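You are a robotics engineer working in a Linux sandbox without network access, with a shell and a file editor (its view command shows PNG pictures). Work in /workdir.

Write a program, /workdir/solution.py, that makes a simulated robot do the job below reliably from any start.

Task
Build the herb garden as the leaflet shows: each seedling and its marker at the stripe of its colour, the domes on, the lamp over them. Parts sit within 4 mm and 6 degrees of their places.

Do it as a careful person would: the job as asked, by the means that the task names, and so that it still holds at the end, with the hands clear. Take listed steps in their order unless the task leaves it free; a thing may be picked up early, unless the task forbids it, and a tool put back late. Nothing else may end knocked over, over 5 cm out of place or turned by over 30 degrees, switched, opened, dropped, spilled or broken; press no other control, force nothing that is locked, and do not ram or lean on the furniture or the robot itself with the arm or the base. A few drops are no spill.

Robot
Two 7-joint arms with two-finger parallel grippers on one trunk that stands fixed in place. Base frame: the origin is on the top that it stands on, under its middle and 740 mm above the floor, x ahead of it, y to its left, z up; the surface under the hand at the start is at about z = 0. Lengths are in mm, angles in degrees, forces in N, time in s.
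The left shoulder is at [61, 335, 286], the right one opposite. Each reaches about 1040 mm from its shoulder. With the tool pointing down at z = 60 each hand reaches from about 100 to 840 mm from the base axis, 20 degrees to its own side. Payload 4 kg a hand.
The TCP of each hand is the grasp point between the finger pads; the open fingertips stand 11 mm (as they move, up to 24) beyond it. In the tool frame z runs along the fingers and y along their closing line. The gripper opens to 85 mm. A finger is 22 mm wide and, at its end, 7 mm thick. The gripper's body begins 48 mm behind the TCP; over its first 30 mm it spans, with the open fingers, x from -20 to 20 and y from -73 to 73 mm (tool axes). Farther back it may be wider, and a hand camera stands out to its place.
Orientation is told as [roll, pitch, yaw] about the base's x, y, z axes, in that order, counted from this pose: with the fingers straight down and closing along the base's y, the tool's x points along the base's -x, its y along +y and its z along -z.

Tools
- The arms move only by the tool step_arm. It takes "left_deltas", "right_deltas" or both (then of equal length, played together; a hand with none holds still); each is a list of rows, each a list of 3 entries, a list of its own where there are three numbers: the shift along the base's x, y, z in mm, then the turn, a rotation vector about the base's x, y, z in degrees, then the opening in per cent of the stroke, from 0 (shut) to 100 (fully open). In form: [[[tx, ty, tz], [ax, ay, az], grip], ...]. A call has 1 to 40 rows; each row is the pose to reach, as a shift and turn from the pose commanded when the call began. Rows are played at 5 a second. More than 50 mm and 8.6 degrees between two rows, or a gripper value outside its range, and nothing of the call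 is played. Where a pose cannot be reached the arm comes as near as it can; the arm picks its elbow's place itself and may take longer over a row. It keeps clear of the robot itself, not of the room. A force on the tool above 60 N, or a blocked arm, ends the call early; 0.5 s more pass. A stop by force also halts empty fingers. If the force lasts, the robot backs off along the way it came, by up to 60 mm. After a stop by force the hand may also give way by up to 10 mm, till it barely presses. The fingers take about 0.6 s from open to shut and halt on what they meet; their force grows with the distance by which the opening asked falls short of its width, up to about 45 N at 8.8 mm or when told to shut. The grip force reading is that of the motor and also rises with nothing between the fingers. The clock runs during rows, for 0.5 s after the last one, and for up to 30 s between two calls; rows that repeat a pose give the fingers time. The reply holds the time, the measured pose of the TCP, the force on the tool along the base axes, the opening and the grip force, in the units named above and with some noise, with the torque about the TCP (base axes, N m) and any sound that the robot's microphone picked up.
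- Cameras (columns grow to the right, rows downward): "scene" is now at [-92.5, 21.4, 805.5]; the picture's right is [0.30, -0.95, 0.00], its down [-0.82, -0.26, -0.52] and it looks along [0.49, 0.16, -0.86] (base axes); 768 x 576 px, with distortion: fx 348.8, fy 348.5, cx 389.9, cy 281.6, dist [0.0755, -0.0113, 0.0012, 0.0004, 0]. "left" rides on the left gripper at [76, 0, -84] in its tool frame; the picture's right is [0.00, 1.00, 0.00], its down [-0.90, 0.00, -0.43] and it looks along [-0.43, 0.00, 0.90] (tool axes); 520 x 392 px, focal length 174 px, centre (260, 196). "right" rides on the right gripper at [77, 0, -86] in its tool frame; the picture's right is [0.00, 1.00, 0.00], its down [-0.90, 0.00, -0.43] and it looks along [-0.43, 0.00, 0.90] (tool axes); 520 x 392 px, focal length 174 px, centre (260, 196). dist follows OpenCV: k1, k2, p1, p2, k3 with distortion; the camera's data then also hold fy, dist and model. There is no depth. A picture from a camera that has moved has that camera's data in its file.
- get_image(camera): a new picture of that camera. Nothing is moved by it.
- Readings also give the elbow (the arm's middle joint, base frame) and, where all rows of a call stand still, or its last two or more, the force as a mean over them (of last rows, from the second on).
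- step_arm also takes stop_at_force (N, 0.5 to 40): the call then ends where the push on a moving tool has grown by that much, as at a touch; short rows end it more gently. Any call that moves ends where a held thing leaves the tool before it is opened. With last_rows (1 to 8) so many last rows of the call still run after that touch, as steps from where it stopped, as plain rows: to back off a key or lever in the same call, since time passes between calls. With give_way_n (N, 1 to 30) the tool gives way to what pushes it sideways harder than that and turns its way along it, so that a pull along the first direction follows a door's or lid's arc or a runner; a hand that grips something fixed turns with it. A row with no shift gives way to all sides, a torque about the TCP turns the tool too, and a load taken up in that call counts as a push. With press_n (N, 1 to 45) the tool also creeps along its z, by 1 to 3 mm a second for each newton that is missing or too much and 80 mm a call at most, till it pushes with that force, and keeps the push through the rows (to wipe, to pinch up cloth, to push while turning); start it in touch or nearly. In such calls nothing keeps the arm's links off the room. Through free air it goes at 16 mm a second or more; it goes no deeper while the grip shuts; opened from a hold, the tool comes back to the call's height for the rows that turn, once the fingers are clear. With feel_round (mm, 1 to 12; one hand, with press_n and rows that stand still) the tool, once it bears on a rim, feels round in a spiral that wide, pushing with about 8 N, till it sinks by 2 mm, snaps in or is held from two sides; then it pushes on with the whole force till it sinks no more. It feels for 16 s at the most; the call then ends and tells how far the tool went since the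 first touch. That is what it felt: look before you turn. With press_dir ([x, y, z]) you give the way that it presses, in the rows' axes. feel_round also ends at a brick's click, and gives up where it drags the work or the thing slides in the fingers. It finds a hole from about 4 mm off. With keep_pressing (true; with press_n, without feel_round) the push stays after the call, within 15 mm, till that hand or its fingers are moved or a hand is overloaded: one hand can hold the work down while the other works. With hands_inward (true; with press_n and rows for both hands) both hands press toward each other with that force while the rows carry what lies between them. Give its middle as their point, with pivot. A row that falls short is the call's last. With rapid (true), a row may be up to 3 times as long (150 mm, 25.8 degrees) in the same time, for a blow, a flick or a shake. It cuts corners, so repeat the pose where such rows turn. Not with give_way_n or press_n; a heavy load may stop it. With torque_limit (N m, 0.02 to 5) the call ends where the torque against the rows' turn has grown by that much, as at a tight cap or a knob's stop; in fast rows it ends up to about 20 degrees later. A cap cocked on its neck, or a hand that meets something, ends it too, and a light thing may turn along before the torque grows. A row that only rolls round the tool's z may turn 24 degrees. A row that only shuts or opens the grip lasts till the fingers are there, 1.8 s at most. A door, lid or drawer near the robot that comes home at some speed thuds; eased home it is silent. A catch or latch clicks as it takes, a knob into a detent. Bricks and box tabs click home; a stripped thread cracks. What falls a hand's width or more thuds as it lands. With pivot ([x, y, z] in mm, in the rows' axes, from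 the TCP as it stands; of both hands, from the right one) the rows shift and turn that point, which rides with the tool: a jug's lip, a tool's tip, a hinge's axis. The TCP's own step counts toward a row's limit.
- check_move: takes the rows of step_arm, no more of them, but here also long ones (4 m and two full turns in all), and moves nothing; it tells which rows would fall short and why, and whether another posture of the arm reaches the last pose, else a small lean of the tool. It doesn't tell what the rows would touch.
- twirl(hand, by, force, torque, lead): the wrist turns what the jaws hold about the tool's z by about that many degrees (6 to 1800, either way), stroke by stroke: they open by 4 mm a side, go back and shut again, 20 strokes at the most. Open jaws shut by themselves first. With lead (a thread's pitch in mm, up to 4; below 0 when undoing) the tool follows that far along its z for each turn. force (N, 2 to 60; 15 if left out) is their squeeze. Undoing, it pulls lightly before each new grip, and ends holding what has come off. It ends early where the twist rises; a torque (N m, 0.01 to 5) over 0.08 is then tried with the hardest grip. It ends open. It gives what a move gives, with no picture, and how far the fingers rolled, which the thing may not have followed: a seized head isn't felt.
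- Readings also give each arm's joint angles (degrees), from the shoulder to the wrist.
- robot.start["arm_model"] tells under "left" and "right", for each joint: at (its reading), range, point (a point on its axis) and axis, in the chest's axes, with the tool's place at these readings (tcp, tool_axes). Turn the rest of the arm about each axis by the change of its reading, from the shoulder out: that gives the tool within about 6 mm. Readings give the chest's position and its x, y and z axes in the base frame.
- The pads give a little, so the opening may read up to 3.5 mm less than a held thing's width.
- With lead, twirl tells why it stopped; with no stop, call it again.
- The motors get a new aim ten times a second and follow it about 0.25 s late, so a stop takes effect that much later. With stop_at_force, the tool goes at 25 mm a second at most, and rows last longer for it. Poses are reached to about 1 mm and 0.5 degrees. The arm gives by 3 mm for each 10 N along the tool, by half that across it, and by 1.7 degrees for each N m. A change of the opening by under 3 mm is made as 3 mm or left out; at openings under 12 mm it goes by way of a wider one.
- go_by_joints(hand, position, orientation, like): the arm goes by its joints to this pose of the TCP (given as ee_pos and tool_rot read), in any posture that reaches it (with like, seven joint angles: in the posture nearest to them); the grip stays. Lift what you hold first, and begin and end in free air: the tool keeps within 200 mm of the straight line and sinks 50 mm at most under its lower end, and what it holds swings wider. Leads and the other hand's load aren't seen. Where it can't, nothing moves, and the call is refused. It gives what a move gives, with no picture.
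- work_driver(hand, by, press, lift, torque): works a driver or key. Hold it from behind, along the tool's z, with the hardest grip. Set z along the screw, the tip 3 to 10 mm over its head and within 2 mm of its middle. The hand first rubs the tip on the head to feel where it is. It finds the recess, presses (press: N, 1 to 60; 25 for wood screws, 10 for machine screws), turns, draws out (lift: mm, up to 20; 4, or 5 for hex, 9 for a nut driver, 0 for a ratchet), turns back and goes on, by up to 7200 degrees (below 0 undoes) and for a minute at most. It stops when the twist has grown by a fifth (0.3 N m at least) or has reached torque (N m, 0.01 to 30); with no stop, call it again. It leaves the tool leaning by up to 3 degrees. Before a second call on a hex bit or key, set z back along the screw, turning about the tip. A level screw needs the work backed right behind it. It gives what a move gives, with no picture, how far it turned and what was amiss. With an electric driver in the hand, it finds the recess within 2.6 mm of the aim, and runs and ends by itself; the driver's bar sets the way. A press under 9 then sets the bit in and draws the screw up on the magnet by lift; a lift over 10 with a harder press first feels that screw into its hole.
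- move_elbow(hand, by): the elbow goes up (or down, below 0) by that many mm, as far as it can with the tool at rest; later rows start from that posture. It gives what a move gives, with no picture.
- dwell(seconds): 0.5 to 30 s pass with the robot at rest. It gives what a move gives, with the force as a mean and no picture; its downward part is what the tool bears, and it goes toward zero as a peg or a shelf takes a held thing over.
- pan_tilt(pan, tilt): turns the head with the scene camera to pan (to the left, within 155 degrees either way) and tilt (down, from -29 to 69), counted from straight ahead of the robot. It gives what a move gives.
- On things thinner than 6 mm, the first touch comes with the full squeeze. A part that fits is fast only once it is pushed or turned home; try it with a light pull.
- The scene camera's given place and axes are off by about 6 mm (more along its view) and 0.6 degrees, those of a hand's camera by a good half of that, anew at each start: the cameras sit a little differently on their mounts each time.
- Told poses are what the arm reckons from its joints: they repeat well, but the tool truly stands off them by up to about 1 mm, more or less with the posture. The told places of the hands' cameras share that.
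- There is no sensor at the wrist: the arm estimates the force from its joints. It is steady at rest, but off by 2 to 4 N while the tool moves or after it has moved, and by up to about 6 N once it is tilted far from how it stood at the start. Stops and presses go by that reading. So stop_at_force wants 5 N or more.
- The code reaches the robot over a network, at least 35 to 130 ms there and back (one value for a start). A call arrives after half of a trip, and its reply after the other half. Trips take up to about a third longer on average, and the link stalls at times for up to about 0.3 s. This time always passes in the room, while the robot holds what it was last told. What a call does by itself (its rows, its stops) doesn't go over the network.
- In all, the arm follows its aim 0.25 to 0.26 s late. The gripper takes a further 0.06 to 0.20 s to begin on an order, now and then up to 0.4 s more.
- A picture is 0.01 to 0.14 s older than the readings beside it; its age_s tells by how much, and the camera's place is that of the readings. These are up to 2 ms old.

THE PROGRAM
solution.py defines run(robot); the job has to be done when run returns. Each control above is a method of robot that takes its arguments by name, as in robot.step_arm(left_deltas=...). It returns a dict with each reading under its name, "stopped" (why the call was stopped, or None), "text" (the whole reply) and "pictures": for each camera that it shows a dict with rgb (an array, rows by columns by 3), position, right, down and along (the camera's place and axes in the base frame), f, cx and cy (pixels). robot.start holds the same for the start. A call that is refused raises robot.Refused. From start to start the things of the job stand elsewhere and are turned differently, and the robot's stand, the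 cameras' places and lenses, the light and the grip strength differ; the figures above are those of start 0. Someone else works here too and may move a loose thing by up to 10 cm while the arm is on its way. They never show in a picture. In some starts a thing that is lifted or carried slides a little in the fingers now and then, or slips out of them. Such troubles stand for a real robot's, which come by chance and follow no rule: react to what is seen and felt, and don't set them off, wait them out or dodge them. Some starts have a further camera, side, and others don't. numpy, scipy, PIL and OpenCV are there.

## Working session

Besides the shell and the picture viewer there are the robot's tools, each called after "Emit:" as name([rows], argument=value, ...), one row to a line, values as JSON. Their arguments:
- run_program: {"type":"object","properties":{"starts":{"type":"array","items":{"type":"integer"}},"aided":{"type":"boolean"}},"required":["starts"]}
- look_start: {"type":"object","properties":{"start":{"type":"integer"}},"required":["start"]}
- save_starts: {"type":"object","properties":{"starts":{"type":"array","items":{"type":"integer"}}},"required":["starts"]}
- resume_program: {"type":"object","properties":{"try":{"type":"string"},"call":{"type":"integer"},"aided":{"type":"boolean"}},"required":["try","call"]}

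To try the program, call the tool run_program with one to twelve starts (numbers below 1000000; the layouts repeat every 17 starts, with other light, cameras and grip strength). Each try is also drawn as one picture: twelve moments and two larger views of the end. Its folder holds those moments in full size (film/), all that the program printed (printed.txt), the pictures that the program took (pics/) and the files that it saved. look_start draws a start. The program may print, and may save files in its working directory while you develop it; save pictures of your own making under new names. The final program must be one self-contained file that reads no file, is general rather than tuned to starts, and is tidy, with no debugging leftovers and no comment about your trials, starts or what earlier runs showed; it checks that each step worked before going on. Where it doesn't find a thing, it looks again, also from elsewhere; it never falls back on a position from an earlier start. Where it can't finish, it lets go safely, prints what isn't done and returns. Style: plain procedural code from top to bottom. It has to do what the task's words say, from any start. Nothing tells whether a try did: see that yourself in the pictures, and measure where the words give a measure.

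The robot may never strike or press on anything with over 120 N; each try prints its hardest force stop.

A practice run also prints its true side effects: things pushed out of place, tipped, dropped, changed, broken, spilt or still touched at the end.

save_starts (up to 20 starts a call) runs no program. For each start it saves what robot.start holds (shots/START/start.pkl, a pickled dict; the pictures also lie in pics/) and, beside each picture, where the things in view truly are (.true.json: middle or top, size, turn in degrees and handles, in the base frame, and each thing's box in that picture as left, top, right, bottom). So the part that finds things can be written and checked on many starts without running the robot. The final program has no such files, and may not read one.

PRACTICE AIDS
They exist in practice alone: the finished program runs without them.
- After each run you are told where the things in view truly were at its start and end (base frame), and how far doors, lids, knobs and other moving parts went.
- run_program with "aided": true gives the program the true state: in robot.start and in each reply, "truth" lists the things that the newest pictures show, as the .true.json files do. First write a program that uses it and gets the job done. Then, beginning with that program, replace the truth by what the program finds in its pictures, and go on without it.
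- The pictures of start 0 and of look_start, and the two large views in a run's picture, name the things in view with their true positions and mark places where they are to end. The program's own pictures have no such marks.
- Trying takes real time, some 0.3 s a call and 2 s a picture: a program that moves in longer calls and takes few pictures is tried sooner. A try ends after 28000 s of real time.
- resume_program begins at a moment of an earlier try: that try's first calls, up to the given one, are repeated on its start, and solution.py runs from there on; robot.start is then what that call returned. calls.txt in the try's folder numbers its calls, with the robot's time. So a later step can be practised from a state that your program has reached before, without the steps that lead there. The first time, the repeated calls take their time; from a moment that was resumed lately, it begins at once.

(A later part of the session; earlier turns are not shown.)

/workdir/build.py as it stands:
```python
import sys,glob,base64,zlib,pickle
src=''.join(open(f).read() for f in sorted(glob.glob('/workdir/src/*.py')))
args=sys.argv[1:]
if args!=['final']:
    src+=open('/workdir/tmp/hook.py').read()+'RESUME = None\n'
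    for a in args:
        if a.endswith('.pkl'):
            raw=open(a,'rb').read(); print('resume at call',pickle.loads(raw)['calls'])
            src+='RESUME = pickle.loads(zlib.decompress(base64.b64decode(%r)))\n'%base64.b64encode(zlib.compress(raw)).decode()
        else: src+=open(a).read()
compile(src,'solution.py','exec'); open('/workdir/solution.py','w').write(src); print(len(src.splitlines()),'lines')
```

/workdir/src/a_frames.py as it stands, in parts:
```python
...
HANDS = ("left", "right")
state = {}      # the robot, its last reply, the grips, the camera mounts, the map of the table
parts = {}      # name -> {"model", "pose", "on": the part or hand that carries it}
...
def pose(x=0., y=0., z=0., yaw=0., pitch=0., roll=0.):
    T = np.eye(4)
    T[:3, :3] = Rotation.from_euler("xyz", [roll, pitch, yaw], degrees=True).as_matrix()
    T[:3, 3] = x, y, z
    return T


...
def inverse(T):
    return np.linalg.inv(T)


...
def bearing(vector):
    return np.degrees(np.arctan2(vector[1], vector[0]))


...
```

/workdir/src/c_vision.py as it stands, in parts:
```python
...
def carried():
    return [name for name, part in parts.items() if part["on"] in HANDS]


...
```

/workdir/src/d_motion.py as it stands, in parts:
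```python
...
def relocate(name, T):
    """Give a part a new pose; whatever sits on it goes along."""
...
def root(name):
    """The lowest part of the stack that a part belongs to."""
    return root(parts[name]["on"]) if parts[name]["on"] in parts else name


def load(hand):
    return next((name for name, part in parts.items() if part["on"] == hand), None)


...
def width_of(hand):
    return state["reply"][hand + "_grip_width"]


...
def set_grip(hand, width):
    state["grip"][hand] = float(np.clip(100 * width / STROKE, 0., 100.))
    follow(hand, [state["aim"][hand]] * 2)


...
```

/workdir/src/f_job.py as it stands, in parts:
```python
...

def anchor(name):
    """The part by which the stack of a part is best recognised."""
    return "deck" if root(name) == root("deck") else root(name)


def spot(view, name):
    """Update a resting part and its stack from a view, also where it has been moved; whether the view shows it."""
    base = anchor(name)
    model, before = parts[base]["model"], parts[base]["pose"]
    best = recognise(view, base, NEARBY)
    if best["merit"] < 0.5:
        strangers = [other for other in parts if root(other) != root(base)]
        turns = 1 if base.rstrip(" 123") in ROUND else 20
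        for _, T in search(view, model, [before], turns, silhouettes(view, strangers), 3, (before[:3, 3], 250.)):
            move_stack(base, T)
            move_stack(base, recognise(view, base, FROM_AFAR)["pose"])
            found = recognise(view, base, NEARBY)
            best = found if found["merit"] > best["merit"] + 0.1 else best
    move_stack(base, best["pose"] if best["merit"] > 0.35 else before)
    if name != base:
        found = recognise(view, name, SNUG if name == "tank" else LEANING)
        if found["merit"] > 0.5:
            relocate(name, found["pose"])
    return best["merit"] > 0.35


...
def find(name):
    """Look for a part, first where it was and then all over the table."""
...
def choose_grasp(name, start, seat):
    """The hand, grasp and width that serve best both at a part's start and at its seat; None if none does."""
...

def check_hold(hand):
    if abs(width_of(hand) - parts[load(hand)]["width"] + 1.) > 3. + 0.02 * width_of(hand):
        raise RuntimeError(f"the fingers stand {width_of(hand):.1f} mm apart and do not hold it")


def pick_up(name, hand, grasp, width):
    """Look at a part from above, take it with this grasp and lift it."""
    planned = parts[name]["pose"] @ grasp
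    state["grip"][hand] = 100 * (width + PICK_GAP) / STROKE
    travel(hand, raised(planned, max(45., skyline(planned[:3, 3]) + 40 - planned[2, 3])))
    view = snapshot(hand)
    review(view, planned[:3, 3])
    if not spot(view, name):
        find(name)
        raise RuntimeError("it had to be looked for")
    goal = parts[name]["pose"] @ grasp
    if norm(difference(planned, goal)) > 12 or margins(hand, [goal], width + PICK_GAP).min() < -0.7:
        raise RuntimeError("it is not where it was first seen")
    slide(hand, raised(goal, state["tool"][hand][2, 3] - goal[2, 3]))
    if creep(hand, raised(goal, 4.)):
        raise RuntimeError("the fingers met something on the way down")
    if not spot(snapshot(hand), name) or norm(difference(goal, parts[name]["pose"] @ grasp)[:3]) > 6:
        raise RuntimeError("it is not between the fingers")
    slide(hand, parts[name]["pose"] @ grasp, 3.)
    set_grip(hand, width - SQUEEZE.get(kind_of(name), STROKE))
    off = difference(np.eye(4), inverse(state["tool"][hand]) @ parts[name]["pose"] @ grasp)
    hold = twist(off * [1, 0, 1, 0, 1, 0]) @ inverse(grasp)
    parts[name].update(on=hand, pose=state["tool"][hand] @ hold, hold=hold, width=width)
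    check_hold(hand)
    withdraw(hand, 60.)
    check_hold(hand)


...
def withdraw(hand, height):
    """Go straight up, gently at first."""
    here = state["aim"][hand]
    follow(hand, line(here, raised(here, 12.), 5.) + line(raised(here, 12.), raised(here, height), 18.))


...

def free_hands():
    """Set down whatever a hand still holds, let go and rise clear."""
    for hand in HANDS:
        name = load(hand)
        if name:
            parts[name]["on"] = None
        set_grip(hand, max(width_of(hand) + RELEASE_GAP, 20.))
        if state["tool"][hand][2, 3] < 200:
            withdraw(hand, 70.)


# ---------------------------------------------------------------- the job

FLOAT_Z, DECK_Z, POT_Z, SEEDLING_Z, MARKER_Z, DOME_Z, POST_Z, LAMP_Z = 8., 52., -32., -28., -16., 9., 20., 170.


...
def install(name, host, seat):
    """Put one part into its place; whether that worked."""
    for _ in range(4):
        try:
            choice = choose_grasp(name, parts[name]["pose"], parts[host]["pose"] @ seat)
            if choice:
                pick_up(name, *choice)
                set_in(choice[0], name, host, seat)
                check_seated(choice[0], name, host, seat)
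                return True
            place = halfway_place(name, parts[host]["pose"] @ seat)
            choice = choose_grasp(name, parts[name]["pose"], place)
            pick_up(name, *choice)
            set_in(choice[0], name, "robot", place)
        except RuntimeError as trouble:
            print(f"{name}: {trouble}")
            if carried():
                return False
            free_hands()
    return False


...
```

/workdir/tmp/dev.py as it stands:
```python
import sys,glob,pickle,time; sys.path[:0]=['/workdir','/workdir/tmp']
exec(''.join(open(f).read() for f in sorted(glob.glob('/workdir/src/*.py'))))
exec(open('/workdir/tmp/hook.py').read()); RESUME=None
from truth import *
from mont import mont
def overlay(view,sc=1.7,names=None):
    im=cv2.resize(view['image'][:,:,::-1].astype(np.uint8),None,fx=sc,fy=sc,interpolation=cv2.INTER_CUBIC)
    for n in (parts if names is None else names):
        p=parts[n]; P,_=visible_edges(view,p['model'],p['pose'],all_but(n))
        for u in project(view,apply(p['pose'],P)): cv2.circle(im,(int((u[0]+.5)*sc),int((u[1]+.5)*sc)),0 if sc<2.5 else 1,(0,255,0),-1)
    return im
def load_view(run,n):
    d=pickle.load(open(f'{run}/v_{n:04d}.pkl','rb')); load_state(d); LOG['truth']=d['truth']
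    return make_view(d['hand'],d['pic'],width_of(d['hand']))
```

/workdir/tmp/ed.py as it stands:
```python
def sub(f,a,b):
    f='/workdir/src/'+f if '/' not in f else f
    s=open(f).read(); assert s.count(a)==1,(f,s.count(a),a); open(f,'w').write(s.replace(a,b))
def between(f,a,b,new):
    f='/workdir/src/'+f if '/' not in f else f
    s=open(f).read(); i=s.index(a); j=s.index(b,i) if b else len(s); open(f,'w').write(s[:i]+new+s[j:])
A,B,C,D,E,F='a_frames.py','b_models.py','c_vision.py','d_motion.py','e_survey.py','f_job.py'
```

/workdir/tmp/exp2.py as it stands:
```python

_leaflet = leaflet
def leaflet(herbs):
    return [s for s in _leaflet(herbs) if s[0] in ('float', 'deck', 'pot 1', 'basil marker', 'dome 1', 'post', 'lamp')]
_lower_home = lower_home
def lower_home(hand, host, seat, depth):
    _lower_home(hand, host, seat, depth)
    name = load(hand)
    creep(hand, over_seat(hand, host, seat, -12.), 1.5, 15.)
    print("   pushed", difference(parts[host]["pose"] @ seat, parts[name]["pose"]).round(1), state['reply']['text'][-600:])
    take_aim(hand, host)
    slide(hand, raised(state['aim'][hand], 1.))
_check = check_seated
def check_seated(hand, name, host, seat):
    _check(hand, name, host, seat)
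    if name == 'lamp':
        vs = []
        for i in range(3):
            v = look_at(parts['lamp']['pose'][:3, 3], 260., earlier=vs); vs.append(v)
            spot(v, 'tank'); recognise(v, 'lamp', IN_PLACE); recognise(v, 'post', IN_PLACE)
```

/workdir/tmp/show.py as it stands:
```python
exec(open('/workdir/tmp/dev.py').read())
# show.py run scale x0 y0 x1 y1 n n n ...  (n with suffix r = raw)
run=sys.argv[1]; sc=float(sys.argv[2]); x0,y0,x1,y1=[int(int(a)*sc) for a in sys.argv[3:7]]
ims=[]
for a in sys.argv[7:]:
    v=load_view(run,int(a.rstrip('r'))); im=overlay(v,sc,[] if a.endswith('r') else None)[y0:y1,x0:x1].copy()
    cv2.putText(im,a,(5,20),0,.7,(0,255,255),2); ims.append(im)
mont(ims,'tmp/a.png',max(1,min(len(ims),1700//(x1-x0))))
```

```bash
cd /workdir && python3 - <<'E'
exec(open('/workdir/tmp/ed.py').read())
sub(F,'''def anchor(name):''','''def settle(name):
    """Lay the estimate of a loose part flat again, in the stance in which it rests."""
    stance = parts[name].get("stance", np.eye(4))
    flat = parts[name]["pose"] @ inverse(stance)
    relocate(name, pose(*flat[:2, 3], 0., bearing(flat[:, 0])) @ stance)


def anchor(name):''')
sub(F,'''    base = anchor(name)
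    model, before''','''    settle(root(name))
    base = anchor(name)
    model, before''')
E
python3 build.py runs/017_start21/s_lamp.pkl tmp/exp2.py
```

```text
resume at call 164
1588 lines
```

Emit:
resume_program(try="017_start21", call=164)

```text
start 21: the program ran to its end; ended at 350 s after 28 calls; force stops 0; side effects: none; picture: runs/018_start21/film.png
truly, at the start (base frame, mm): herb garden tank middle [327.0, -23.0, 31.0], turned -90.0 degrees; water level float middle [159.0, 59.0, 37.0], turned -168.0 degrees; planting deck middle [301.0, 350.0, 11.0], turned 109.0 degrees; wick pot middle [184.0, -118.0, 26.0], turned -97.0 degrees; basil seedling middle [371.0, -363.0, 40.0], turned 142.0 degrees; basil marker middle [511.0, 150.0, 33.0], turned -88.0 degrees; seedling dome middle [490.0, -263.0, 30.0], turned -100.0 degrees; wick pot middle [270.0, -287.0, 26.0], turned -116.0 degrees; thyme seedling middle [287.0, -550.0, 40.0], turned 92.0 degrees; thyme marker middle [507.0, 254.0, 33.0], turned -88.0 degrees; seedling dome middle [651.0, -350.0, 30.0], turned 3.0 degrees; wick pot middle [306.0, -461.0, 26.0], turned 48.0 degrees; chives seedling middle [389.0, -211.0, 40.0], turned 180.0 degrees; chives marker middle [509.0, 202.0, 33.0], turned -88.0 degrees; seedling dome middle [594.0, -457.0, 30.0], turned -10.0 degrees; lamp post middle [505.0, 304.0, 101.0], turned -88.0 degrees
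truly, at the end (base frame, mm): herb garden tank middle [327.0, -22.0, 31.0], turned -90.0 degrees; water level float middle [350.0, -141.0, 45.0], turned 153.0 degrees; planting deck middle [316.0, -21.0, 63.0], turned -90.0 degrees; wick pot middle [184.0, -118.0, 26.0], turned -97.0 degrees; basil seedling middle [371.0, -363.0, 40.0], turned 142.0 degrees; basil marker middle [273.0, 59.0, 61.0], turned -90.0 degrees; seedling dome middle [327.0, 59.0, 91.0], turned -46.0 degrees; wick pot middle [327.0, 59.0, 46.0], turned -85.0 degrees; thyme seedling middle [287.0, -550.0, 40.0], turned 92.0 degrees; thyme marker middle [507.0, 254.0, 33.0], turned -88.0 degrees; seedling dome middle [651.0, -350.0, 30.0], turned 3.0 degrees; wick pot middle [306.0, -461.0, 26.0], turned 48.0 degrees; chives seedling middle [389.0, -211.0, 40.0], turned 180.0 degrees; chives marker middle [509.0, 202.0, 33.0], turned -88.0 degrees; seedling dome middle [594.0, -457.0, 30.0], turned -10.0 degrees; lamp post middle [387.0, -22.0, 115.0], turned -90.0 degrees
r_force: 20.8
right_joint angles: [59.9, 15.6, 18.0, 107.9, -5.9, 55.8, -128.9]
right_elbow: [123.0, -232.9, 691.0]
right joints allow a turn about the tool's z of: [110.0, -360.0]
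chest position: [0.1, 0.1, 285.8]
chest axes: [[1.0, 0.0, 0.0001], [0.0, 1.0, 0.0], [-0.0001, 0.0, 1.0]]
head pan, tilt: [-3.3, 62.3]
  #182 picture right
    held lamp [0.91, 0.9, 0.87] d[-0.2, 0.1, -1.7, 0.1, -1.0, 0.4]
    rec deck sp3.0 m0.87 s0.87 n88 d[0.0, 0.2, 0.4, -0.0, 0.0, 0.0]
    rec post sp0.8 m0.68 s0.68 n30 d[-0.0, -0.0, -0.0, 0.0, -0.0, 0.0]
  #183 step r t337 n1 [328.2, -54.2, 210.9] [-0.8, -1.1, 90.5] F[-0.5, 0.1, 12.1] w32.8 q[60, 16, 18, 108, -6, 56, -129] 
  #184 step r t339 n2 [328.1, -54.2, 211.5] [-0.9, -1.1, 90.5] F[0.6, 0.0, 1.5] w42.5 q[60, 16, 18, 108, -6, 56, -129] 
  #185 step r t341 n6 [326.9, -55.1, 260.4] [-0.1, -0.3, 90.5] F[0.3, -0.3, -0.9] w42.5 q[60, 13, 18, 101, -5, 66, -130] 
  #186 picture right
    rec deck sp3.0 m0.78 s0.78 n191 d[-0.1, -0.1, 0.4, -0.0, 0.0, 0.0]
    rec post sp0.8 m0.81 s0.81 n23 d[-0.3, 0.2, -0.0, -0.4, -0.8, -0.0]
    rec lamp sp2.0 m0.96 s0.96 n76 d[-0.3, 0.1, -3.9, 1.6, -3.2, -0.2]
   seated lamp 0.96 [-0.3  0.1 -3.9  1.6 -3.2 -0.2]
  #187 step r t343 n6 [327.0, -32.1, 349.4] [0.3, 0.1, 99.8] F[-0.5, -0.7, 0.7] w85.1 q[60, 12, 16, 85, -3, 84, -124] 
  #188 picture right
    rec deck sp3.0 m0.92 s0.92 n205 d[0.2, -0.1, 0.2, 0.0, 0.0, -0.1]
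    rec tank sp0.8 m0.75 s0.96 n117 d[-0.8, -0.6, 0.2, 0.0, 0.0, 0.1]
    rec lamp sp2.0 m0.88 s0.88 n118 d[-1.0, -1.0, 0.7, 1.0, -0.4, 0.9]
    rec post sp2.0 m0.00 s0.91 n8 d[0.3, -0.1, 0.0, -0.0, 0.0, -0.0]
  #189 step r t346 n14 [334.7, -18.2, 349.0] [0.3, -0.1, -160.0] F[-0.1, -0.2, 1.2] w85.1 q[49, 14, 0, 82, 0, 84, -28] 
  #190 picture right
    rec deck sp3.0 m0.91 s0.91 n107 d[0.6, 0.4, -0.0, 0.0, -0.0, 0.1]
    rec tank sp0.8 m0.80 s0.90 n123 d[-0.3, -0.3, 0.1, 0.0, -0.0, 0.0]
    rec lamp sp2.0 m0.83 s0.83 n123 d[-0.1, 1.2, 0.3, 2.3, -1.5, -0.3]
    rec post sp2.0 m0.00 s0.91 n1 d[0.3, -0.2, 0.0, 0.2, 0.2, -0.0]
  #191 step r t350 n14 [318.4, -13.1, 348.5] [0.0, 0.0, -60.1] F[1.3, 0.4, 2.0] w84.7 q[40, 14, -14, 83, 3, 83, 66] 
  #192 picture right
    rec deck sp3.0 m0.95 s0.95 n229 d[0.2, 0.3, -0.2, -0.0, -0.0, 0.0]
    rec tank sp0.8 m0.65 s0.96 n74 d[-1.3, -0.6, 0.0, 0.0, -0.0, -0.1]
    rec lamp sp2.0 m0.87 s0.87 n122 d[0.3, 0.2, -0.5, 0.8, 0.1, -0.3]
    rec post sp2.0 m0.00 s0.92 n10 d[0.4, 0.1, 0.0, 0.2, 0.3, -0.1]
The herb garden is built.
== end t 350 wall 172
```

```bash
cd /workdir && grep -E "^==|depth|seated|grasp|held|pushed|#1[78]|rec" runs/018_start21/printed.txt | cut -c1-170 | head -42; python3 tmp/show.py runs/018_start21 1.6 0 0 520 300 178 182 186 188 190 192
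```

```text
== lamp call 164 t 303 wall 79
    grasp lamp right [31.0, 478.0, 28.0, -109.0, -0.0, -0.0] at [32.0, 0.0, 27.0] 0.1s
    rec lamp sp3.0 m0.81 s0.81 n152 d[0.9, 0.4, 0.1, -0.0, 0.0, -0.1]
    rec chives seedling sp3.0 m0.97 s0.97 n119 d[0.2, 1.0, 0.5, -0.0, 0.0, 0.0]
    rec lamp sp3.0 m0.81 s0.81 n152 d[0.0, 0.0, 0.1, -0.0, 0.0, -0.0]
  #170 picture right
    rec lamp sp3.0 m0.85 s0.85 n45 d[-0.6, -0.1, -0.5, -0.0, 0.0, 0.2]
  #171 step r t321 n2 [470.9, -85.0, 26.6] [0.0, -0.3, 102.1] F[0.2, 0.7, 2.5] w48.4 q[39, 44, 14, 100, -16, 37, -94] 
  #172 step r t322 n2 [471.0, -84.7, 26.5] [0.0, -0.4, 102.1] F[0.0, 0.8, 2.9] w31.9 q[39, 44, 14, 100, -16, 37, -94] 
  #173 step r t324 n6 [471.1, -84.9, 86.6] [0.0, -0.3, 102.1] F[-1.7, -0.1, -0.2] w31.9 q[41, 38, 16, 98, -14, 46, -96] 
  #174 step r t327 n11 [325.8, -53.8, 259.5] [-0.1, -0.2, 90.1] F[0.3, 0.4, 0.3] w31.9 q[61, 13, 19, 101, -5, 66, -131] 
  #175 picture right
    held lamp [0.96, 0.96, 0.93] d[0.1, -0.3, -0.4, 0.1, -0.2, 0.3]
    rec deck sp3.0 m1.00 s1.00 n21 d[2.1, 1.2, -0.0, 0.0, -0.0, 0.1]
    rec post sp0.8 m0.84 s0.84 n37 d[-0.0, -0.2, -0.0, 0.3, -0.0, 0.1]
  #176 step r t328 n1 [327.5, -54.7, 251.0] [0.1, -0.7, 90.6] F[0.7, 0.2, 1.9] w31.9 q[60, 13, 18, 102, -5, 64, -129] 
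  #177 step r t329 n2 [328.1, -54.5, 242.4] [0.0, -0.7, 90.5] F[0.5, 0.0, 1.5] w31.9 q[60, 14, 18, 103, -6, 63, -129] 
  #178 picture right
    held lamp [0.97, 0.94, 0.94] d[-0.0, -0.3, -0.5, 0.1, -0.4, 0.3]
    rec deck sp3.0 m0.96 s0.96 n78 d[0.6, 0.1, 0.2, -0.0, 0.0, -0.1]
    rec post sp0.8 m0.87 s0.87 n34 d[-0.3, 0.0, -0.0, 0.1, -0.1, 0.1]
  #179 step r t330 n1 [327.8, -54.4, 240.1] [0.1, -0.1, 90.6] F[0.3, 0.5, 0.9] w31.9 q[60, 14, 18, 103, -5, 63, -129] 
  #180 step r t334 n13 [328.1, -54.4, 214.9] [-0.5, -0.4, 90.5] F[-0.1, 0.0, 0.5] w31.9 q[60, 16, 18, 107, -6, 58, -129] stopped in row 13 (right hand): the force on the 
   depth 0 [ 0.7  0.2 -1.7  0.  -0.4  0. ]
  #181 step r t336 n7 [327.8, -53.9, 210.8] [-1.1, -1.1, 90.5] F[-0.5, -0.6, 14.1] w32.8 q[60, 16, 18, 108, -6, 56, -129] 
   pushed [ 0.7  1.1 -5.4  0.7 -1.   0. ] force: 0.1
  #182 picture right
    held lamp [0.91, 0.9, 0.87] d[-0.2, 0.1, -1.7, 0.1, -1.0, 0.4]
    rec deck sp3.0 m0.87 s0.87 n88 d[0.0, 0.2, 0.4, -0.0, 0.0, 0.0]
    rec post sp0.8 m0.68 s0.68 n30 d[-0.0, -0.0, -0.0, 0.0, -0.0, 0.0]
  #183 step r t337 n1 [328.2, -54.2, 210.9] [-0.8, -1.1, 90.5] F[-0.5, 0.1, 12.1] w32.8 q[60, 16, 18, 108, -6, 56, -129] 
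  #184 step r t339 n2 [328.1, -54.2, 211.5] [-0.9, -1.1, 90.5] F[0.6, 0.0, 1.5] w42.5 q[60, 16, 18, 108, -6, 56, -129] 
  #185 step r t341 n6 [326.9, -55.1, 260.4] [-0.1, -0.3, 90.5] F[0.3, -0.3, -0.9] w42.5 q[60, 13, 18, 101, -5, 66, -130] 
  #186 picture right
    rec deck sp3.0 m0.78 s0.78 n191 d[-0.1, -0.1, 0.4, -0.0, 0.0, 0.0]
    rec post sp0.8 m0.81 s0.81 n23 d[-0.3, 0.2, -0.0, -0.4, -0.8, -0.0]
    rec lamp sp2.0 m0.96 s0.96 n76 d[-0.3, 0.1, -3.9, 1.6, -3.2, -0.2]
   seated lamp 0.96 [-0.3  0.1 -3.9  1.6 -3.2 -0.2]
  #187 step r t343 n6 [327.0, -32.1, 349.4] [0.3, 0.1, 99.8] F[-0.5, -0.7, 0.7] w85.1 q[60, 12, 16, 85, -3, 84, -124] 
  #188 picture right
    rec deck sp3.0 m0.92 s0.92 n205 d[0.2, -0.1, 0.2, 0.0, 0.0, -0.1]
    rec tank sp0.8 m0.75 s0.96 n117 d[-0.8, -0.6, 0.2, 0.0, 0.0, 0.1]
```

View /workdir/tmp/a.png

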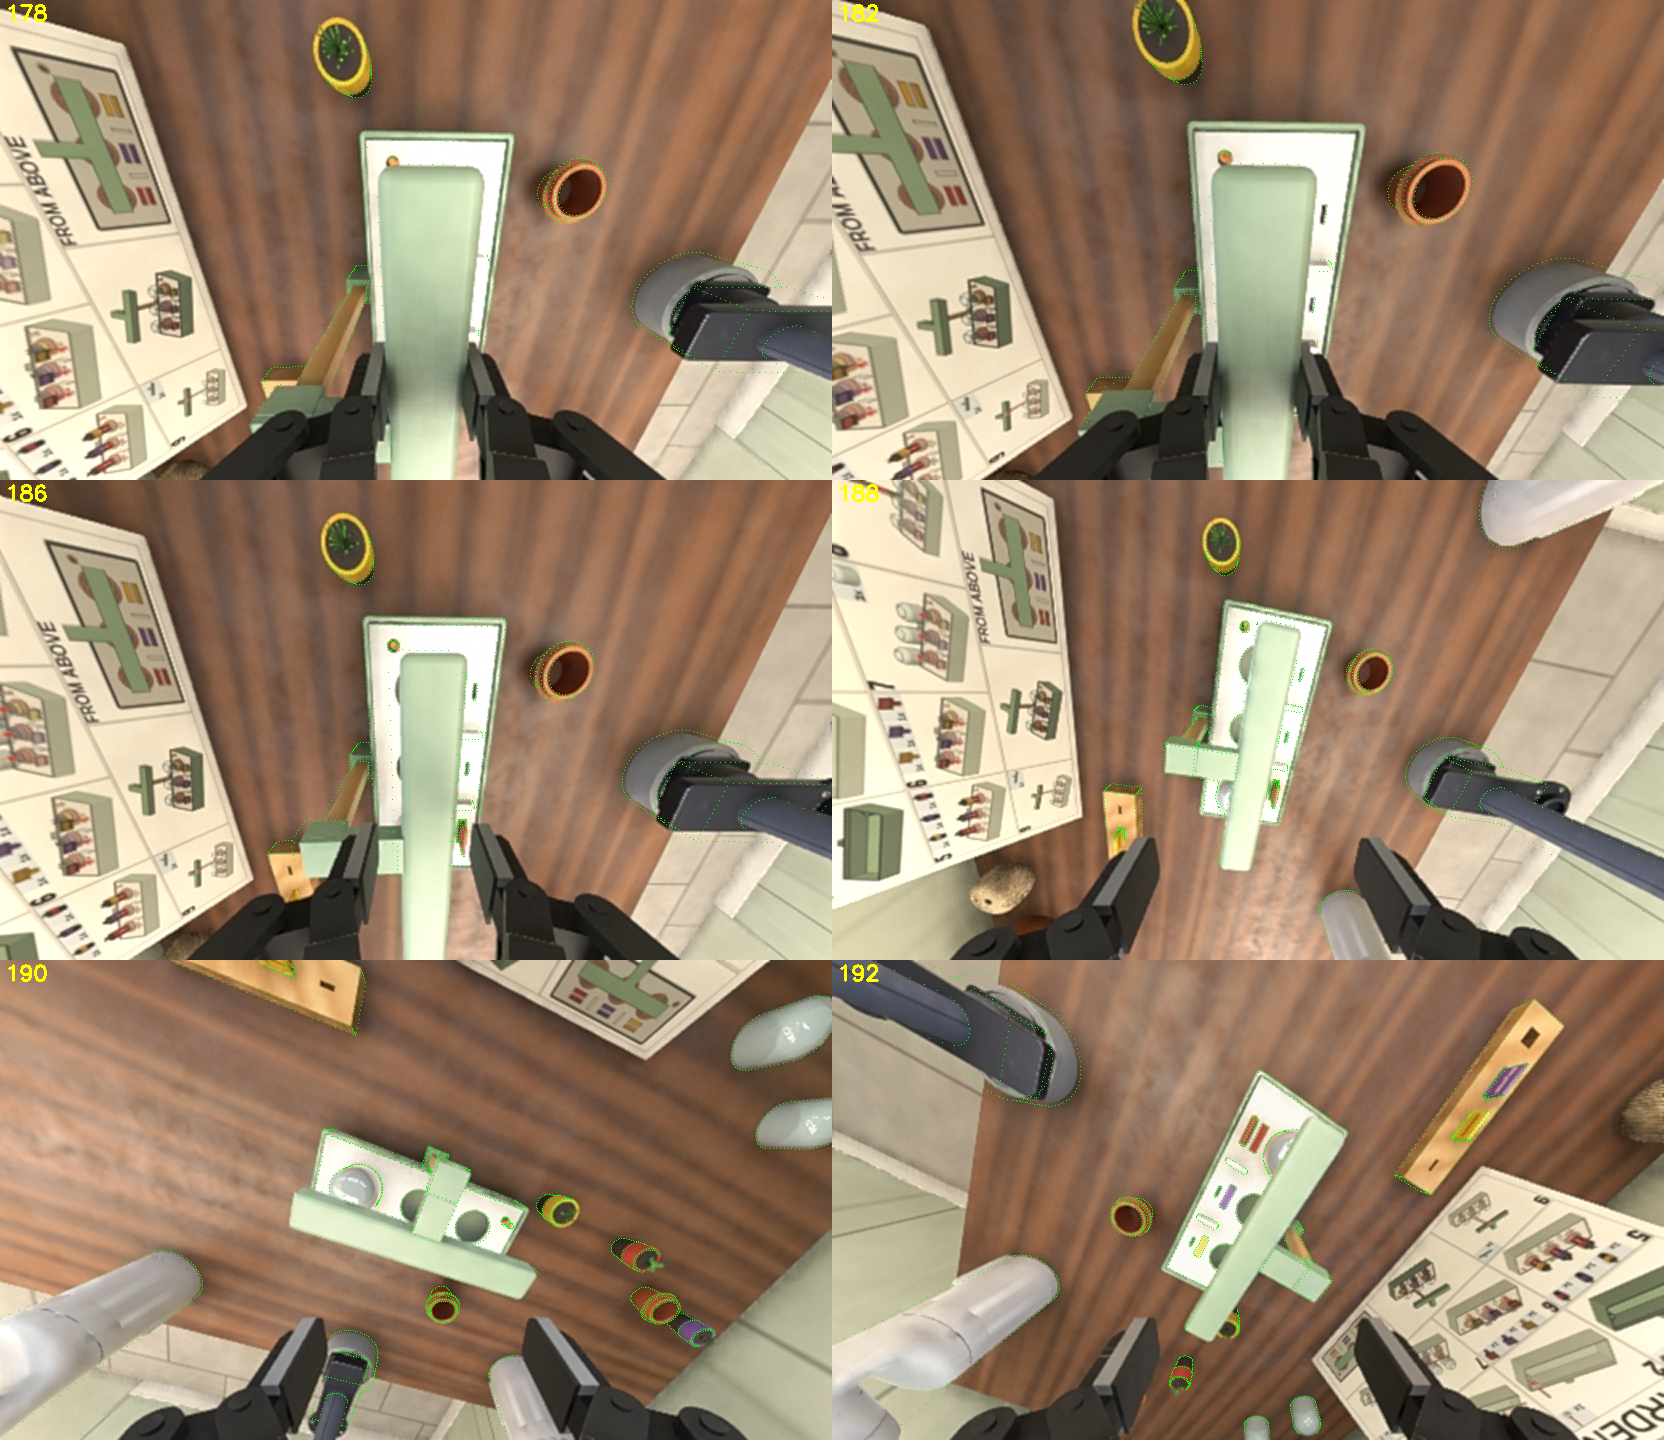

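```bash
cd /workdir && python3 - <<'E'
import pickle,glob,json
for f in ['runs/017_start21/v_0170.pkl','runs/017_start21/v_0175.pkl']:
    d=pickle.load(open(f,'rb')); print(f,[t['name'] if 'name' in t else t for t in d['truth']] if isinstance(d['truth'],list) else d['truth'])
print(d['truth'][0])
names=set()
for f in glob.glob('shots/*/pics/*.true.json')+glob.glob('shots/*/*.true.json'):
    j=json.load(open(f)); j=j if isinstance(j,list) else j.get('things',[])
    names|={t.get('name') for t in j}
print(names)
E
cat tmp/truth.py | head -30
```

```text
runs/017_start21/v_0170.pkl ['herb garden tank', 'water level float', 'planting deck', 'wick pot', 'basil seedling', 'basil marker', 'seedling dome', 'wick pot', 'thyme seedling', 'thyme marker', 'seedling dome', 'wick pot', 'chives seedling', 'chives marker', 'seedling dome', 'lamp post']
runs/017_start21/v_0175.pkl ['herb garden tank', 'water level float', 'planting deck', 'wick pot', 'basil seedling', 'basil marker', 'seedling dome', 'wick pot', 'thyme seedling', 'thyme marker', 'seedling dome', 'wick pot', 'chives seedling', 'chives marker', 'seedling dome', 'lamp post']
{'name': 'herb garden tank', 'centre': [327.0, -22.0, 31.0], 'size': [280.0, 150.0, 62.0], 'yaw': -90.0, 'tilt': 0, 'foot_top_z': [0.0, 62.0]}
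{'water level float', 'basil marker', 'herb garden tank', 'chives marker', 'thyme seedling', 'wick pot', 'seedling dome', 'lamp post', 'thyme marker', 'grow lamp head', 'planting deck', 'chives seedling', 'basil seedling'}
import json,glob,pickle,numpy as np
NAME={'herb garden tank':'tank','water level float':'float','planting deck':'deck','wick pot':'pot','seedling dome':'dome','lamp post':'post','grow lamp head':'lamp'}
CENTRE={'tank':(0,12.3,31),'float':(0,0,37),'deck':(0,0,11),'pot':(0,0,26),'dome':(0,0,29.5),'post':(0,0,95),'lamp':(0,29.2,12.5),'seedling':(0,0,40),'marker':(0,0,25)}
def true_parts(things,pose):
    out=[]
    for t in things:
        k=NAME.get(t['name'],t['name'])
        if k.split()[-1] not in CENTRE: continue
        T=pose(*t['centre'],t['yaw'])@pose(*-np.array(CENTRE[k.split()[-1]]))
        if not any(k==a and np.linalg.norm(T[:3,3]-B[:3,3])<5 for a,B in out): out.append((k,T))
    return out
def layout(s):
    return [t for f in glob.glob(f'/workdir/shots/{s%17}/pics/*.true.json') for t in json.load(open(f))['things']]
```

```bash
cd /workdir && python3 - <<'E'
exec(open('/workdir/tmp/ed.py').read())
between(F,"def free_hands():","# ---------------------------------------------------------------- the job",'''def free_hands():
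    """Open the fingers that hold nothing and rise clear; whether both hands are free."""
    for hand in HANDS:
        name = load(hand)
        if name and holds(hand):
            return False
        if name:
            parts[name].update(on=None, lost=True)
            set_grip(hand, 20.)
        if state["tool"][hand][2, 3] < 200:
            withdraw(hand, 70.)
    return True


''')
between(F,"def check_hold(hand):","def pick_up(",'''def holds(hand):
    return abs(width_of(hand) - parts[load(hand)]["width"] + 1.) < 3. + 0.02 * width_of(hand)


def check_hold(hand):
    if not holds(hand):
        raise RuntimeError(f"the fingers stand {width_of(hand):.1f} mm apart and do not hold it")


''')
sub(F,'''        try:
            choice = choose_grasp(name, parts[name]["pose"], parts[host]["pose"] @ seat)''','''        try:
            if parts[name].pop("lost", False):
                find(name)
            choice = choose_grasp(name, parts[name]["pose"], parts[host]["pose"] @ seat)''')
sub(F,'''            if carried():
                return False
            free_hands()''','''            if not free_hands():
                return False''')
E
python3 build.py; nproc; free -g; df -h /workdir | tail -1; du -sh runs
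```

```text
1575 lines
2
               total        used        free      shared  buff/cache   available
Mem:               3           0           3           0           0           3
Swap:              0           0           0
/dev/vda        252G  2.1G   80G   3% /
489M	runs
```

Emit:
run_program(starts=[34,35,36,37,38,39,40,41,42,43,44,45], aided=true)

```text
start 34: the program ran to its end; ended at 217 s after 101 calls; force stops 0; side effects: none; picture: runs/019_start34/film.png
truly, at the start (base frame, mm): herb garden tank middle [329.0, 195.0, 31.0], turned -85.0 degrees; water level float middle [375.0, 372.0, 37.0], turned 75.0 degrees; planting deck middle [162.0, 507.0, 11.0], turned 168.0 degrees; wick pot middle [335.0, -16.0, 26.0], turned -165.0 degrees; basil seedling middle [281.0, -123.0, 40.0], turned -97.0 degrees; basil marker middle [475.0, 458.0, 33.0], turned -99.0 degrees; seedling dome middle [500.0, 11.0, 30.0], turned 72.0 degrees; wick pot middle [154.0, -2.0, 26.0], turned -74.0 degrees; thyme seedling middle [372.0, -147.0, 40.0], turned -106.0 degrees; thyme marker middle [490.0, 561.0, 33.0], turned -99.0 degrees; seedling dome middle [464.0, -124.0, 30.0], turned 57.0 degrees; wick pot middle [310.0, -288.0, 26.0], turned 147.0 degrees; chives seedling middle [405.0, -19.0, 40.0], turned 175.0 degrees; chives marker middle [482.0, 510.0, 33.0], turned -99.0 degrees; seedling dome middle [575.0, -164.0, 30.0], turned 86.0 degrees; lamp post middle [498.0, 611.0, 101.0], turned -99.0 degrees
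truly, at the end (base frame, mm): herb garden tank middle [329.0, 196.0, 31.0], turned -85.0 degrees; water level float middle [363.0, 81.0, 45.0], turned 35.0 degrees; planting deck middle [317.0, 196.0, 63.0], turned -85.0 degrees; wick pot middle [335.0, -16.0, 26.0], turned -165.0 degrees; basil seedling middle [281.0, -123.0, 40.0], turned -97.0 degrees; basil marker middle [475.0, 458.0, 33.0], turned -99.0 degrees; seedling dome middle [500.0, 11.0, 30.0], turned 72.0 degrees; wick pot middle [322.0, 276.0, 46.0], turned -9.0 degrees; thyme seedling middle [372.0, -147.0, 40.0], turned -106.0 degrees; thyme marker middle [490.0, 561.0, 33.0], turned -99.0 degrees; seedling dome middle [464.0, -124.0, 30.0], turned 57.0 degrees; wick pot middle [310.0, -288.0, 26.0], turned 147.0 degrees; chives seedling middle [405.0, -19.0, 40.0], turned 175.0 degrees; chives marker middle [482.0, 510.0, 33.0], turned -99.0 degrees; seedling dome middle [575.0, -164.0, 30.0], turned 86.0 degrees; lamp post middle [498.0, 611.0, 101.0], turned -99.0 degrees
[155.3, -1.9, 63.9] [-0.2, -0.3, -14.5] F[1.3, 0.6, 3.0] w63.7 q[68, 29, -8, 124, 9, 27, 112] 
  #89 step l t197 n2 [155.3, -1.9, 64.7] [0.1, -0.1, -14.5] F[0.5, 0.5, 4.8] w44.5 q[68, 29, -8, 124, 9, 27, 112] 
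  #90 step l t199 n6 [155.1, -1.9, 124.7] [0.1, -0.1, -14.5] F[1.1, 0.3, -0.5] w44.5 q[65, 21, -12, 120, 7, 39, 113] 
  #91 step l t202 n14 [323.1, 277.8, 167.8] [-0.1, -0.4, 50.1] F[0.0, -1.2, 1.0] w44.5 q[23, 6, 13, 130, -2, 44, 121] 
  #92 picture left
    held pot 1 [0.83, 0.83, 0.83] d[-0.4, 0.2, 0.3, -0.1, 0.3, -0.0]
    rec deck sp3.0 m0.92 s0.92 n368 d[-1.1, 0.2, -0.1, 0.1, -0.0, -0.0]
  #93 step l t203 n1 [322.5, 276.9, 158.1] [0.0, -0.4, 49.9] F[1.0, -0.7, 1.6] w44.5 q[23, 8, 13, 131, -2, 42, 121] 
  #94 step l t205 n6 [322.9, 277.4, 128.4] [0.0, -0.4, 50.0] F[0.9, 0.7, 2.9] w44.5 q[25, 12, 16, 134, -5, 34, 125] 
  #95 picture left
    held pot 1 [0.83, 0.83, 0.82] d[-0.2, 0.3, 0.3, -0.1, 0.4, 0.0]
    rec deck sp3.0 m0.92 s0.92 n325 d[-0.1, -0.2, 0.4, 0.1, 0.0, 0.0]
  #96 step l t206 n1 [322.1, 276.7, 126.0] [0.0, -0.4, 49.9] F[0.9, 0.9, 2.4] w44.5 q[25, 12, 16, 134, -5, 34, 125] 
  #97 step l t210 n20 [323.0, 277.3, 84.6] [0.0, -0.4, 50.0] F[0.3, 0.5, 2.9] w44.5 q[21, 20, 12, 137, -9, 24, 129] stopped in row 19 (left hand): the force on the tool changed by as much as 
   depth 0 [ 0.5  0.3 -0.7 -0.1  0.1 -0. ]
  #98 step l t212 n2 [323.0, 277.3, 84.6] [0.0, -0.4, 50.0] F[0.2, 0.5, 2.7] w57.6 q[21, 20, 12, 137, -9, 24, 129] 
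  #99 step l t214 n6 [322.9, 276.5, 140.0] [-0.1, -0.4, 50.0] F[0.5, 0.9, -0.3] w57.6 q[24, 10, 15, 133, -4, 37, 123] 
  #100 picture left
    rec deck sp3.0 m0.91 s0.91 n335 d[-0.0, 0.1, 0.1, 0.1, -0.0, 0.0]
    rec pot 1 sp2.0 m0.95 s0.95 n137 d[0.4, -0.7, -0.9, 0.1, 0.2, 0.0]
   seated pot 1 0.95 [ 0.4 -0.7 -0.9  0.1  0.2  0. ]
== pot 2 call 100 t 214 wall 539
    grasp pot 2 left [-68.0, 667.0, 64.0, -133.0, 0.0, -0.0] at [0.0, 0.0, 64.0] 0.7s
pot 2: the other arm is in the way
  #101 step l t217 n7 [322.3, 276.7, 210.0] [-0.1, -0.4, 50.0] F[-1.2, 0.4, 0.6] w63.7 q[25, 2, 14, 125, 0, 53, 119] 
    grasp pot 2 left [-68.0, 667.0, 64.0, -133.0, 0.0, -0.0] at [0.0, 0.0, 64.0] 0.8s
pot 2: the other arm is in the way
    grasp pot 2 left [-68.0, 667.0, 64.0, -133.0, 0.0, -0.0] at [0.0, 0.0, 64.0] 0.7s
pot 2: the other arm is in the way
    grasp pot 2 left [-68.0, 667.0, 64.0, -133.0, 0.0, -0.0] at [0.0, 0.0, 64.0] 0.7s
pot 2: the other arm is in the way
Not done: the pot 2 and all steps after it.
== end t 217 wall 546

start 35: the program ran to its end; ended at 460 s after 261 calls; force stops 0; side effects: hg dome1 is still touched; picture: runs/019_start35/film.png
truly, at the start (base frame, mm): herb garden tank middle [264.0, -56.0, 31.0], turned -104.0 degrees; water level float middle [487.0, 355.0, 37.0], turned 94.0 degrees; planting deck middle [200.0, 274.0, 11.0], turned -96.0 degrees; wick pot middle [215.0, -367.0, 26.0], turned -67.0 degrees; basil seedling middle [285.0, -283.0, 40.0], turned -118.0 degrees; basil marker middle [353.0, 212.0, 33.0], turned -117.0 degrees; seedling dome middle [456.0, -214.0, 30.0], turned -97.0 degrees; wick pot middle [586.0, -346.0, 26.0], turned 109.0 degrees; thyme seedling middle [328.0, -396.0, 40.0],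 turned -28.0 degrees; thyme marker middle [401.0, 305.0, 33.0], turned -117.0 degrees; seedling dome middle [438.0, -328.0, 30.0], turned -83.0 degrees; wick pot middle [554.0, -464.0, 26.0], turned 124.0 degrees; chives seedling middle [353.0, -274.0, 40.0], turned -18.0 degrees; chives marker middle [377.0, 259.0, 33.0], turned -117.0 degrees; seedling dome middle [312.0, -522.0, 30.0], turned -121.0 degrees; lamp post middle [423.0, 349.0, 101.0], turned -117.0 degrees
truly, at the end (base frame, mm): herb garden tank middle [263.0, -56.0, 31.0], turned -105.0 degrees; water level float middle [257.0, -177.0, 45.0], turned -130.0 degrees; planting deck middle [252.0, -52.0, 63.0], turned -105.0 degrees; wick pot middle [284.0, 23.0, 46.0], turned -49.0 degrees; basil seedling middle [283.0, 23.0, 64.0], turned -93.0 degrees; basil marker middle [231.0, 37.0, 61.0], turned -105.0 degrees; seedling dome middle [456.0, -214.0, 30.0], turned -97.0 degrees; wick pot middle [243.0, -132.0, 46.0], turned 154.0 degrees; thyme seedling middle [264.0, -54.0, 64.0], turned 44.0 degrees; thyme marker middle [211.0, -40.0, 61.0], turned -105.0 degrees; seedling dome middle [438.0, -326.0, 31.0], turned -82.0 degrees; wick pot middle [264.0, -54.0, 46.0], turned -162.0 degrees; chives seedling middle [244.0, -132.0, 64.0], turned 17.0 degrees; chives marker middle [191.0, -118.0, 61.0], turned -105.0 degrees; seedling dome middle [312.0, -522.0, 30.0], turned -121.0 degrees; grow lamp head middle [434.0, -5.0, 13.0], turned -90.0 degrees
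step l t438 n2 [189.1, -121.4, 117.3] [-0.3, -14.6, 75.7] F[1.3, 0.2, 0.0] w3.9 q[86, 42, 13, 84, -2, 68, 30] 
  #247 picture left
    held chives marker [0.74, 0.77, 0.39] d[0.2, -0.5, 0.3, 0.1, -0.3, -0.0]
    rec deck sp3.0 m0.84 s0.84 n83 d[-0.3, -0.7, 0.2, -0.0, 0.0, -0.0]
  #248 step l t439 n1 [189.1, -121.4, 117.2] [-0.3, -14.6, 75.7] F[1.3, 0.1, 0.0] w3.9 q[86, 42, 13, 84, -2, 68, 30] 
  #249 step l t442 n14 [190.0, -122.1, 90.7] [0.1, -14.8, 75.3] F[0.2, 0.8, 0.9] w3.9 q[85, 45, 12, 85, -2, 64, 30] stopped in row 14 (left hand): the force on the tool changed by as much as 
   depth 1 [ 0.8  0.2 -1.   0.3 -0.1  0. ]
  #250 step l t444 n2 [190.0, -122.1, 90.6] [0.0, -14.8, 75.3] F[0.3, 0.8, 0.0] w14.0 q[85, 45, 12, 85, -2, 64, 30] 
  #251 step l t446 n6 [190.0, -122.1, 145.6] [0.0, -14.7, 75.3] F[1.0, 0.6, -0.1] w14.0 q[85, 40, 12, 82, -1, 72, 30] 
  #252 picture left
    rec deck sp3.0 m0.90 s0.90 n145 d[0.5, 0.5, 0.3, -0.0, 0.0, 0.0]
    rec chives marker sp2.0 m0.50 s0.79 n81 d[-0.4, 0.1, 0.4, 1.0, -0.2, -0.0]
   seated chives marker 0.79 [-0.4  0.1  0.4  1.  -0.2 -0. ]
== dome 1 call 252 t 446 wall 996
    grasp dome 1 right [0.0, 378.0, 41.0, -63.0, -0.0, 0.0] at [0.0, 0.0, 42.0] 0.2s
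  #253 step r t448 n8 [437.5, -328.4, 125.0] [0.0, -0.1, 117.6] F[-0.3, 1.6, 1.3] w73.3 q[23, 26, 31, 116, -19, 44, -43] 
  #254 picture right
    rec dome 1 sp3.0 m0.98 s0.98 n61 d[-0.2, 0.2, -0.7, 0.0, 0.0, -0.0]
    rec dome 1 sp3.0 m0.98 s0.98 n61 d[-0.0, 0.0, -0.7, 0.0, 0.0, -0.0]
  #255 step r t450 n1 [438.6, -328.3, 125.3] [-0.1, 0.0, 117.6] F[0.1, 0.7, 1.2] w73.3 q[23, 26, 31, 116, -19, 44, -43] 
  #256 step r t454 n17 [438.4, -328.5, 44.7] [-0.1, 0.0, 117.6] F[-0.4, -1.2, 1.7] w73.3 q[18, 36, 25, 120, -29, 30, -34] 
  #257 picture right
    rec dome 1 sp3.0 m0.96 s0.96 n77 d[-0.4, 0.1, -0.8, -0.0, -0.0, -0.0]
  #258 step r t455 n2 [437.4, -328.3, 41.2] [-0.1, 0.0, 117.6] F[0.2, 0.0, 2.9] w73.3 q[17, 36, 24, 120, -29, 30, -34] 
  #259 step r t457 n2 [437.5, -328.4, 41.7] [-0.1, 0.0, 117.5] F[0.4, -0.3, 4.6] w52.0 q[17, 36, 24, 120, -29, 30, -34] 
  #260 step r t457 n6 [438.2, -327.4, 47.1] [-0.1, 0.0, 117.5] F[0.2, -0.3, 1.9] w55.1 q[18, 35, 25, 120, -28, 31, -35] stopped in row 2 (right hand): the held thing left the tool; the commanded 
dome 1: the other arm is in the way
  #261 step l t460 n7 [189.9, -121.6, 215.4] [0.0, -14.8, 75.3] F[0.4, 0.6, 1.2] w14.0 q[85, 36, 12, 76, 0, 82, 30] 
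Not done: the dome 1 and all steps after it.
== end t 460 wall 1017

start 36: the program ran to its end; ended at 159 s after 66 calls; force stops 0; side effects: hg deck is still touched; picture: runs/019_start36/film.png
truly, at the start (base frame, mm): herb garden tank middle [190.0, 157.0, 31.0], turned 169.0 degrees; water level float middle [313.0, 23.0, 37.0], turned -166.0 degrees; planting deck middle [144.0, 460.0, 11.0], turned 6.0 degrees; wick pot middle [202.0, -428.0, 26.0], turned -103.0 degrees; basil seedling middle [353.0, -194.0, 40.0], turned -103.0 degrees; basil marker middle [493.0, 345.0, 33.0], turned -118.0 degrees; seedling dome middle [365.0, -100.0, 30.0], turned -72.0 degrees; wick pot middle [216.0, -86.0, 26.0], turned 147.0 degrees; thyme seedling middle [195.0, -211.0, 40.0], turned -118.0 degrees; thyme marker middle [543.0, 436.0, 33.0], turned -118.0 degrees; seedling dome middle [551.0, -216.0, 30.0], turned -108.0 degrees; wick pot middle [516.0, -415.0, 26.0], turned 127.0 degrees; chives seedling middle [119.0, -2.0, 40.0], turned 159.0 degrees; chives marker middle [518.0, 391.0, 33.0], turned -118.0 degrees; seedling dome middle [425.0, -313.0, 30.0], turned 169.0 degrees; lamp post middle [566.0, 480.0, 101.0], turned -118.0 degrees
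truly, at the end (base frame, mm): herb garden tank middle [190.0, 157.0, 31.0], turned 169.0 degrees; water level float middle [69.0, 156.0, 45.0], turned -141.0 degrees; planting deck middle [192.0, 169.0, 115.0], turned 168.0 degrees; wick pot middle [202.0, -428.0, 26.0], turned -103.0 degrees; basil seedling middle [353.0, -194.0, 40.0], turned -103.0 degrees; seedling dome middle [365.0, -100.0, 30.0], turned -72.0 degrees; wick pot middle [216.0, -86.0, 26.0], turned 147.0 degrees; thyme seedling middle [195.0, -211.0, 40.0], turned -118.0 degrees; seedling dome middle [551.0, -216.0, 30.0], turned -108.0 degrees; wick pot middle [516.0, -415.0, 26.0], turned 127.0 degrees; chives seedling middle [119.0, -2.0, 40.0], turned 159.0 degrees; seedling dome middle [425.0, -313.0, 30.0], turned 169.0 degrees; lamp post middle [566.0, 480.0, 101.0], turned -118.0 degrees; grow lamp head middle [470.0, 127.0, 13.0], turned 91.0 degrees; plant food box middle [725.0, -420.0, 93.0], turned -102.0 degrees
3, 0.85, 0.87] d[-0.1, -0.3, 0.1, 0.1, -0.5, 0.0]
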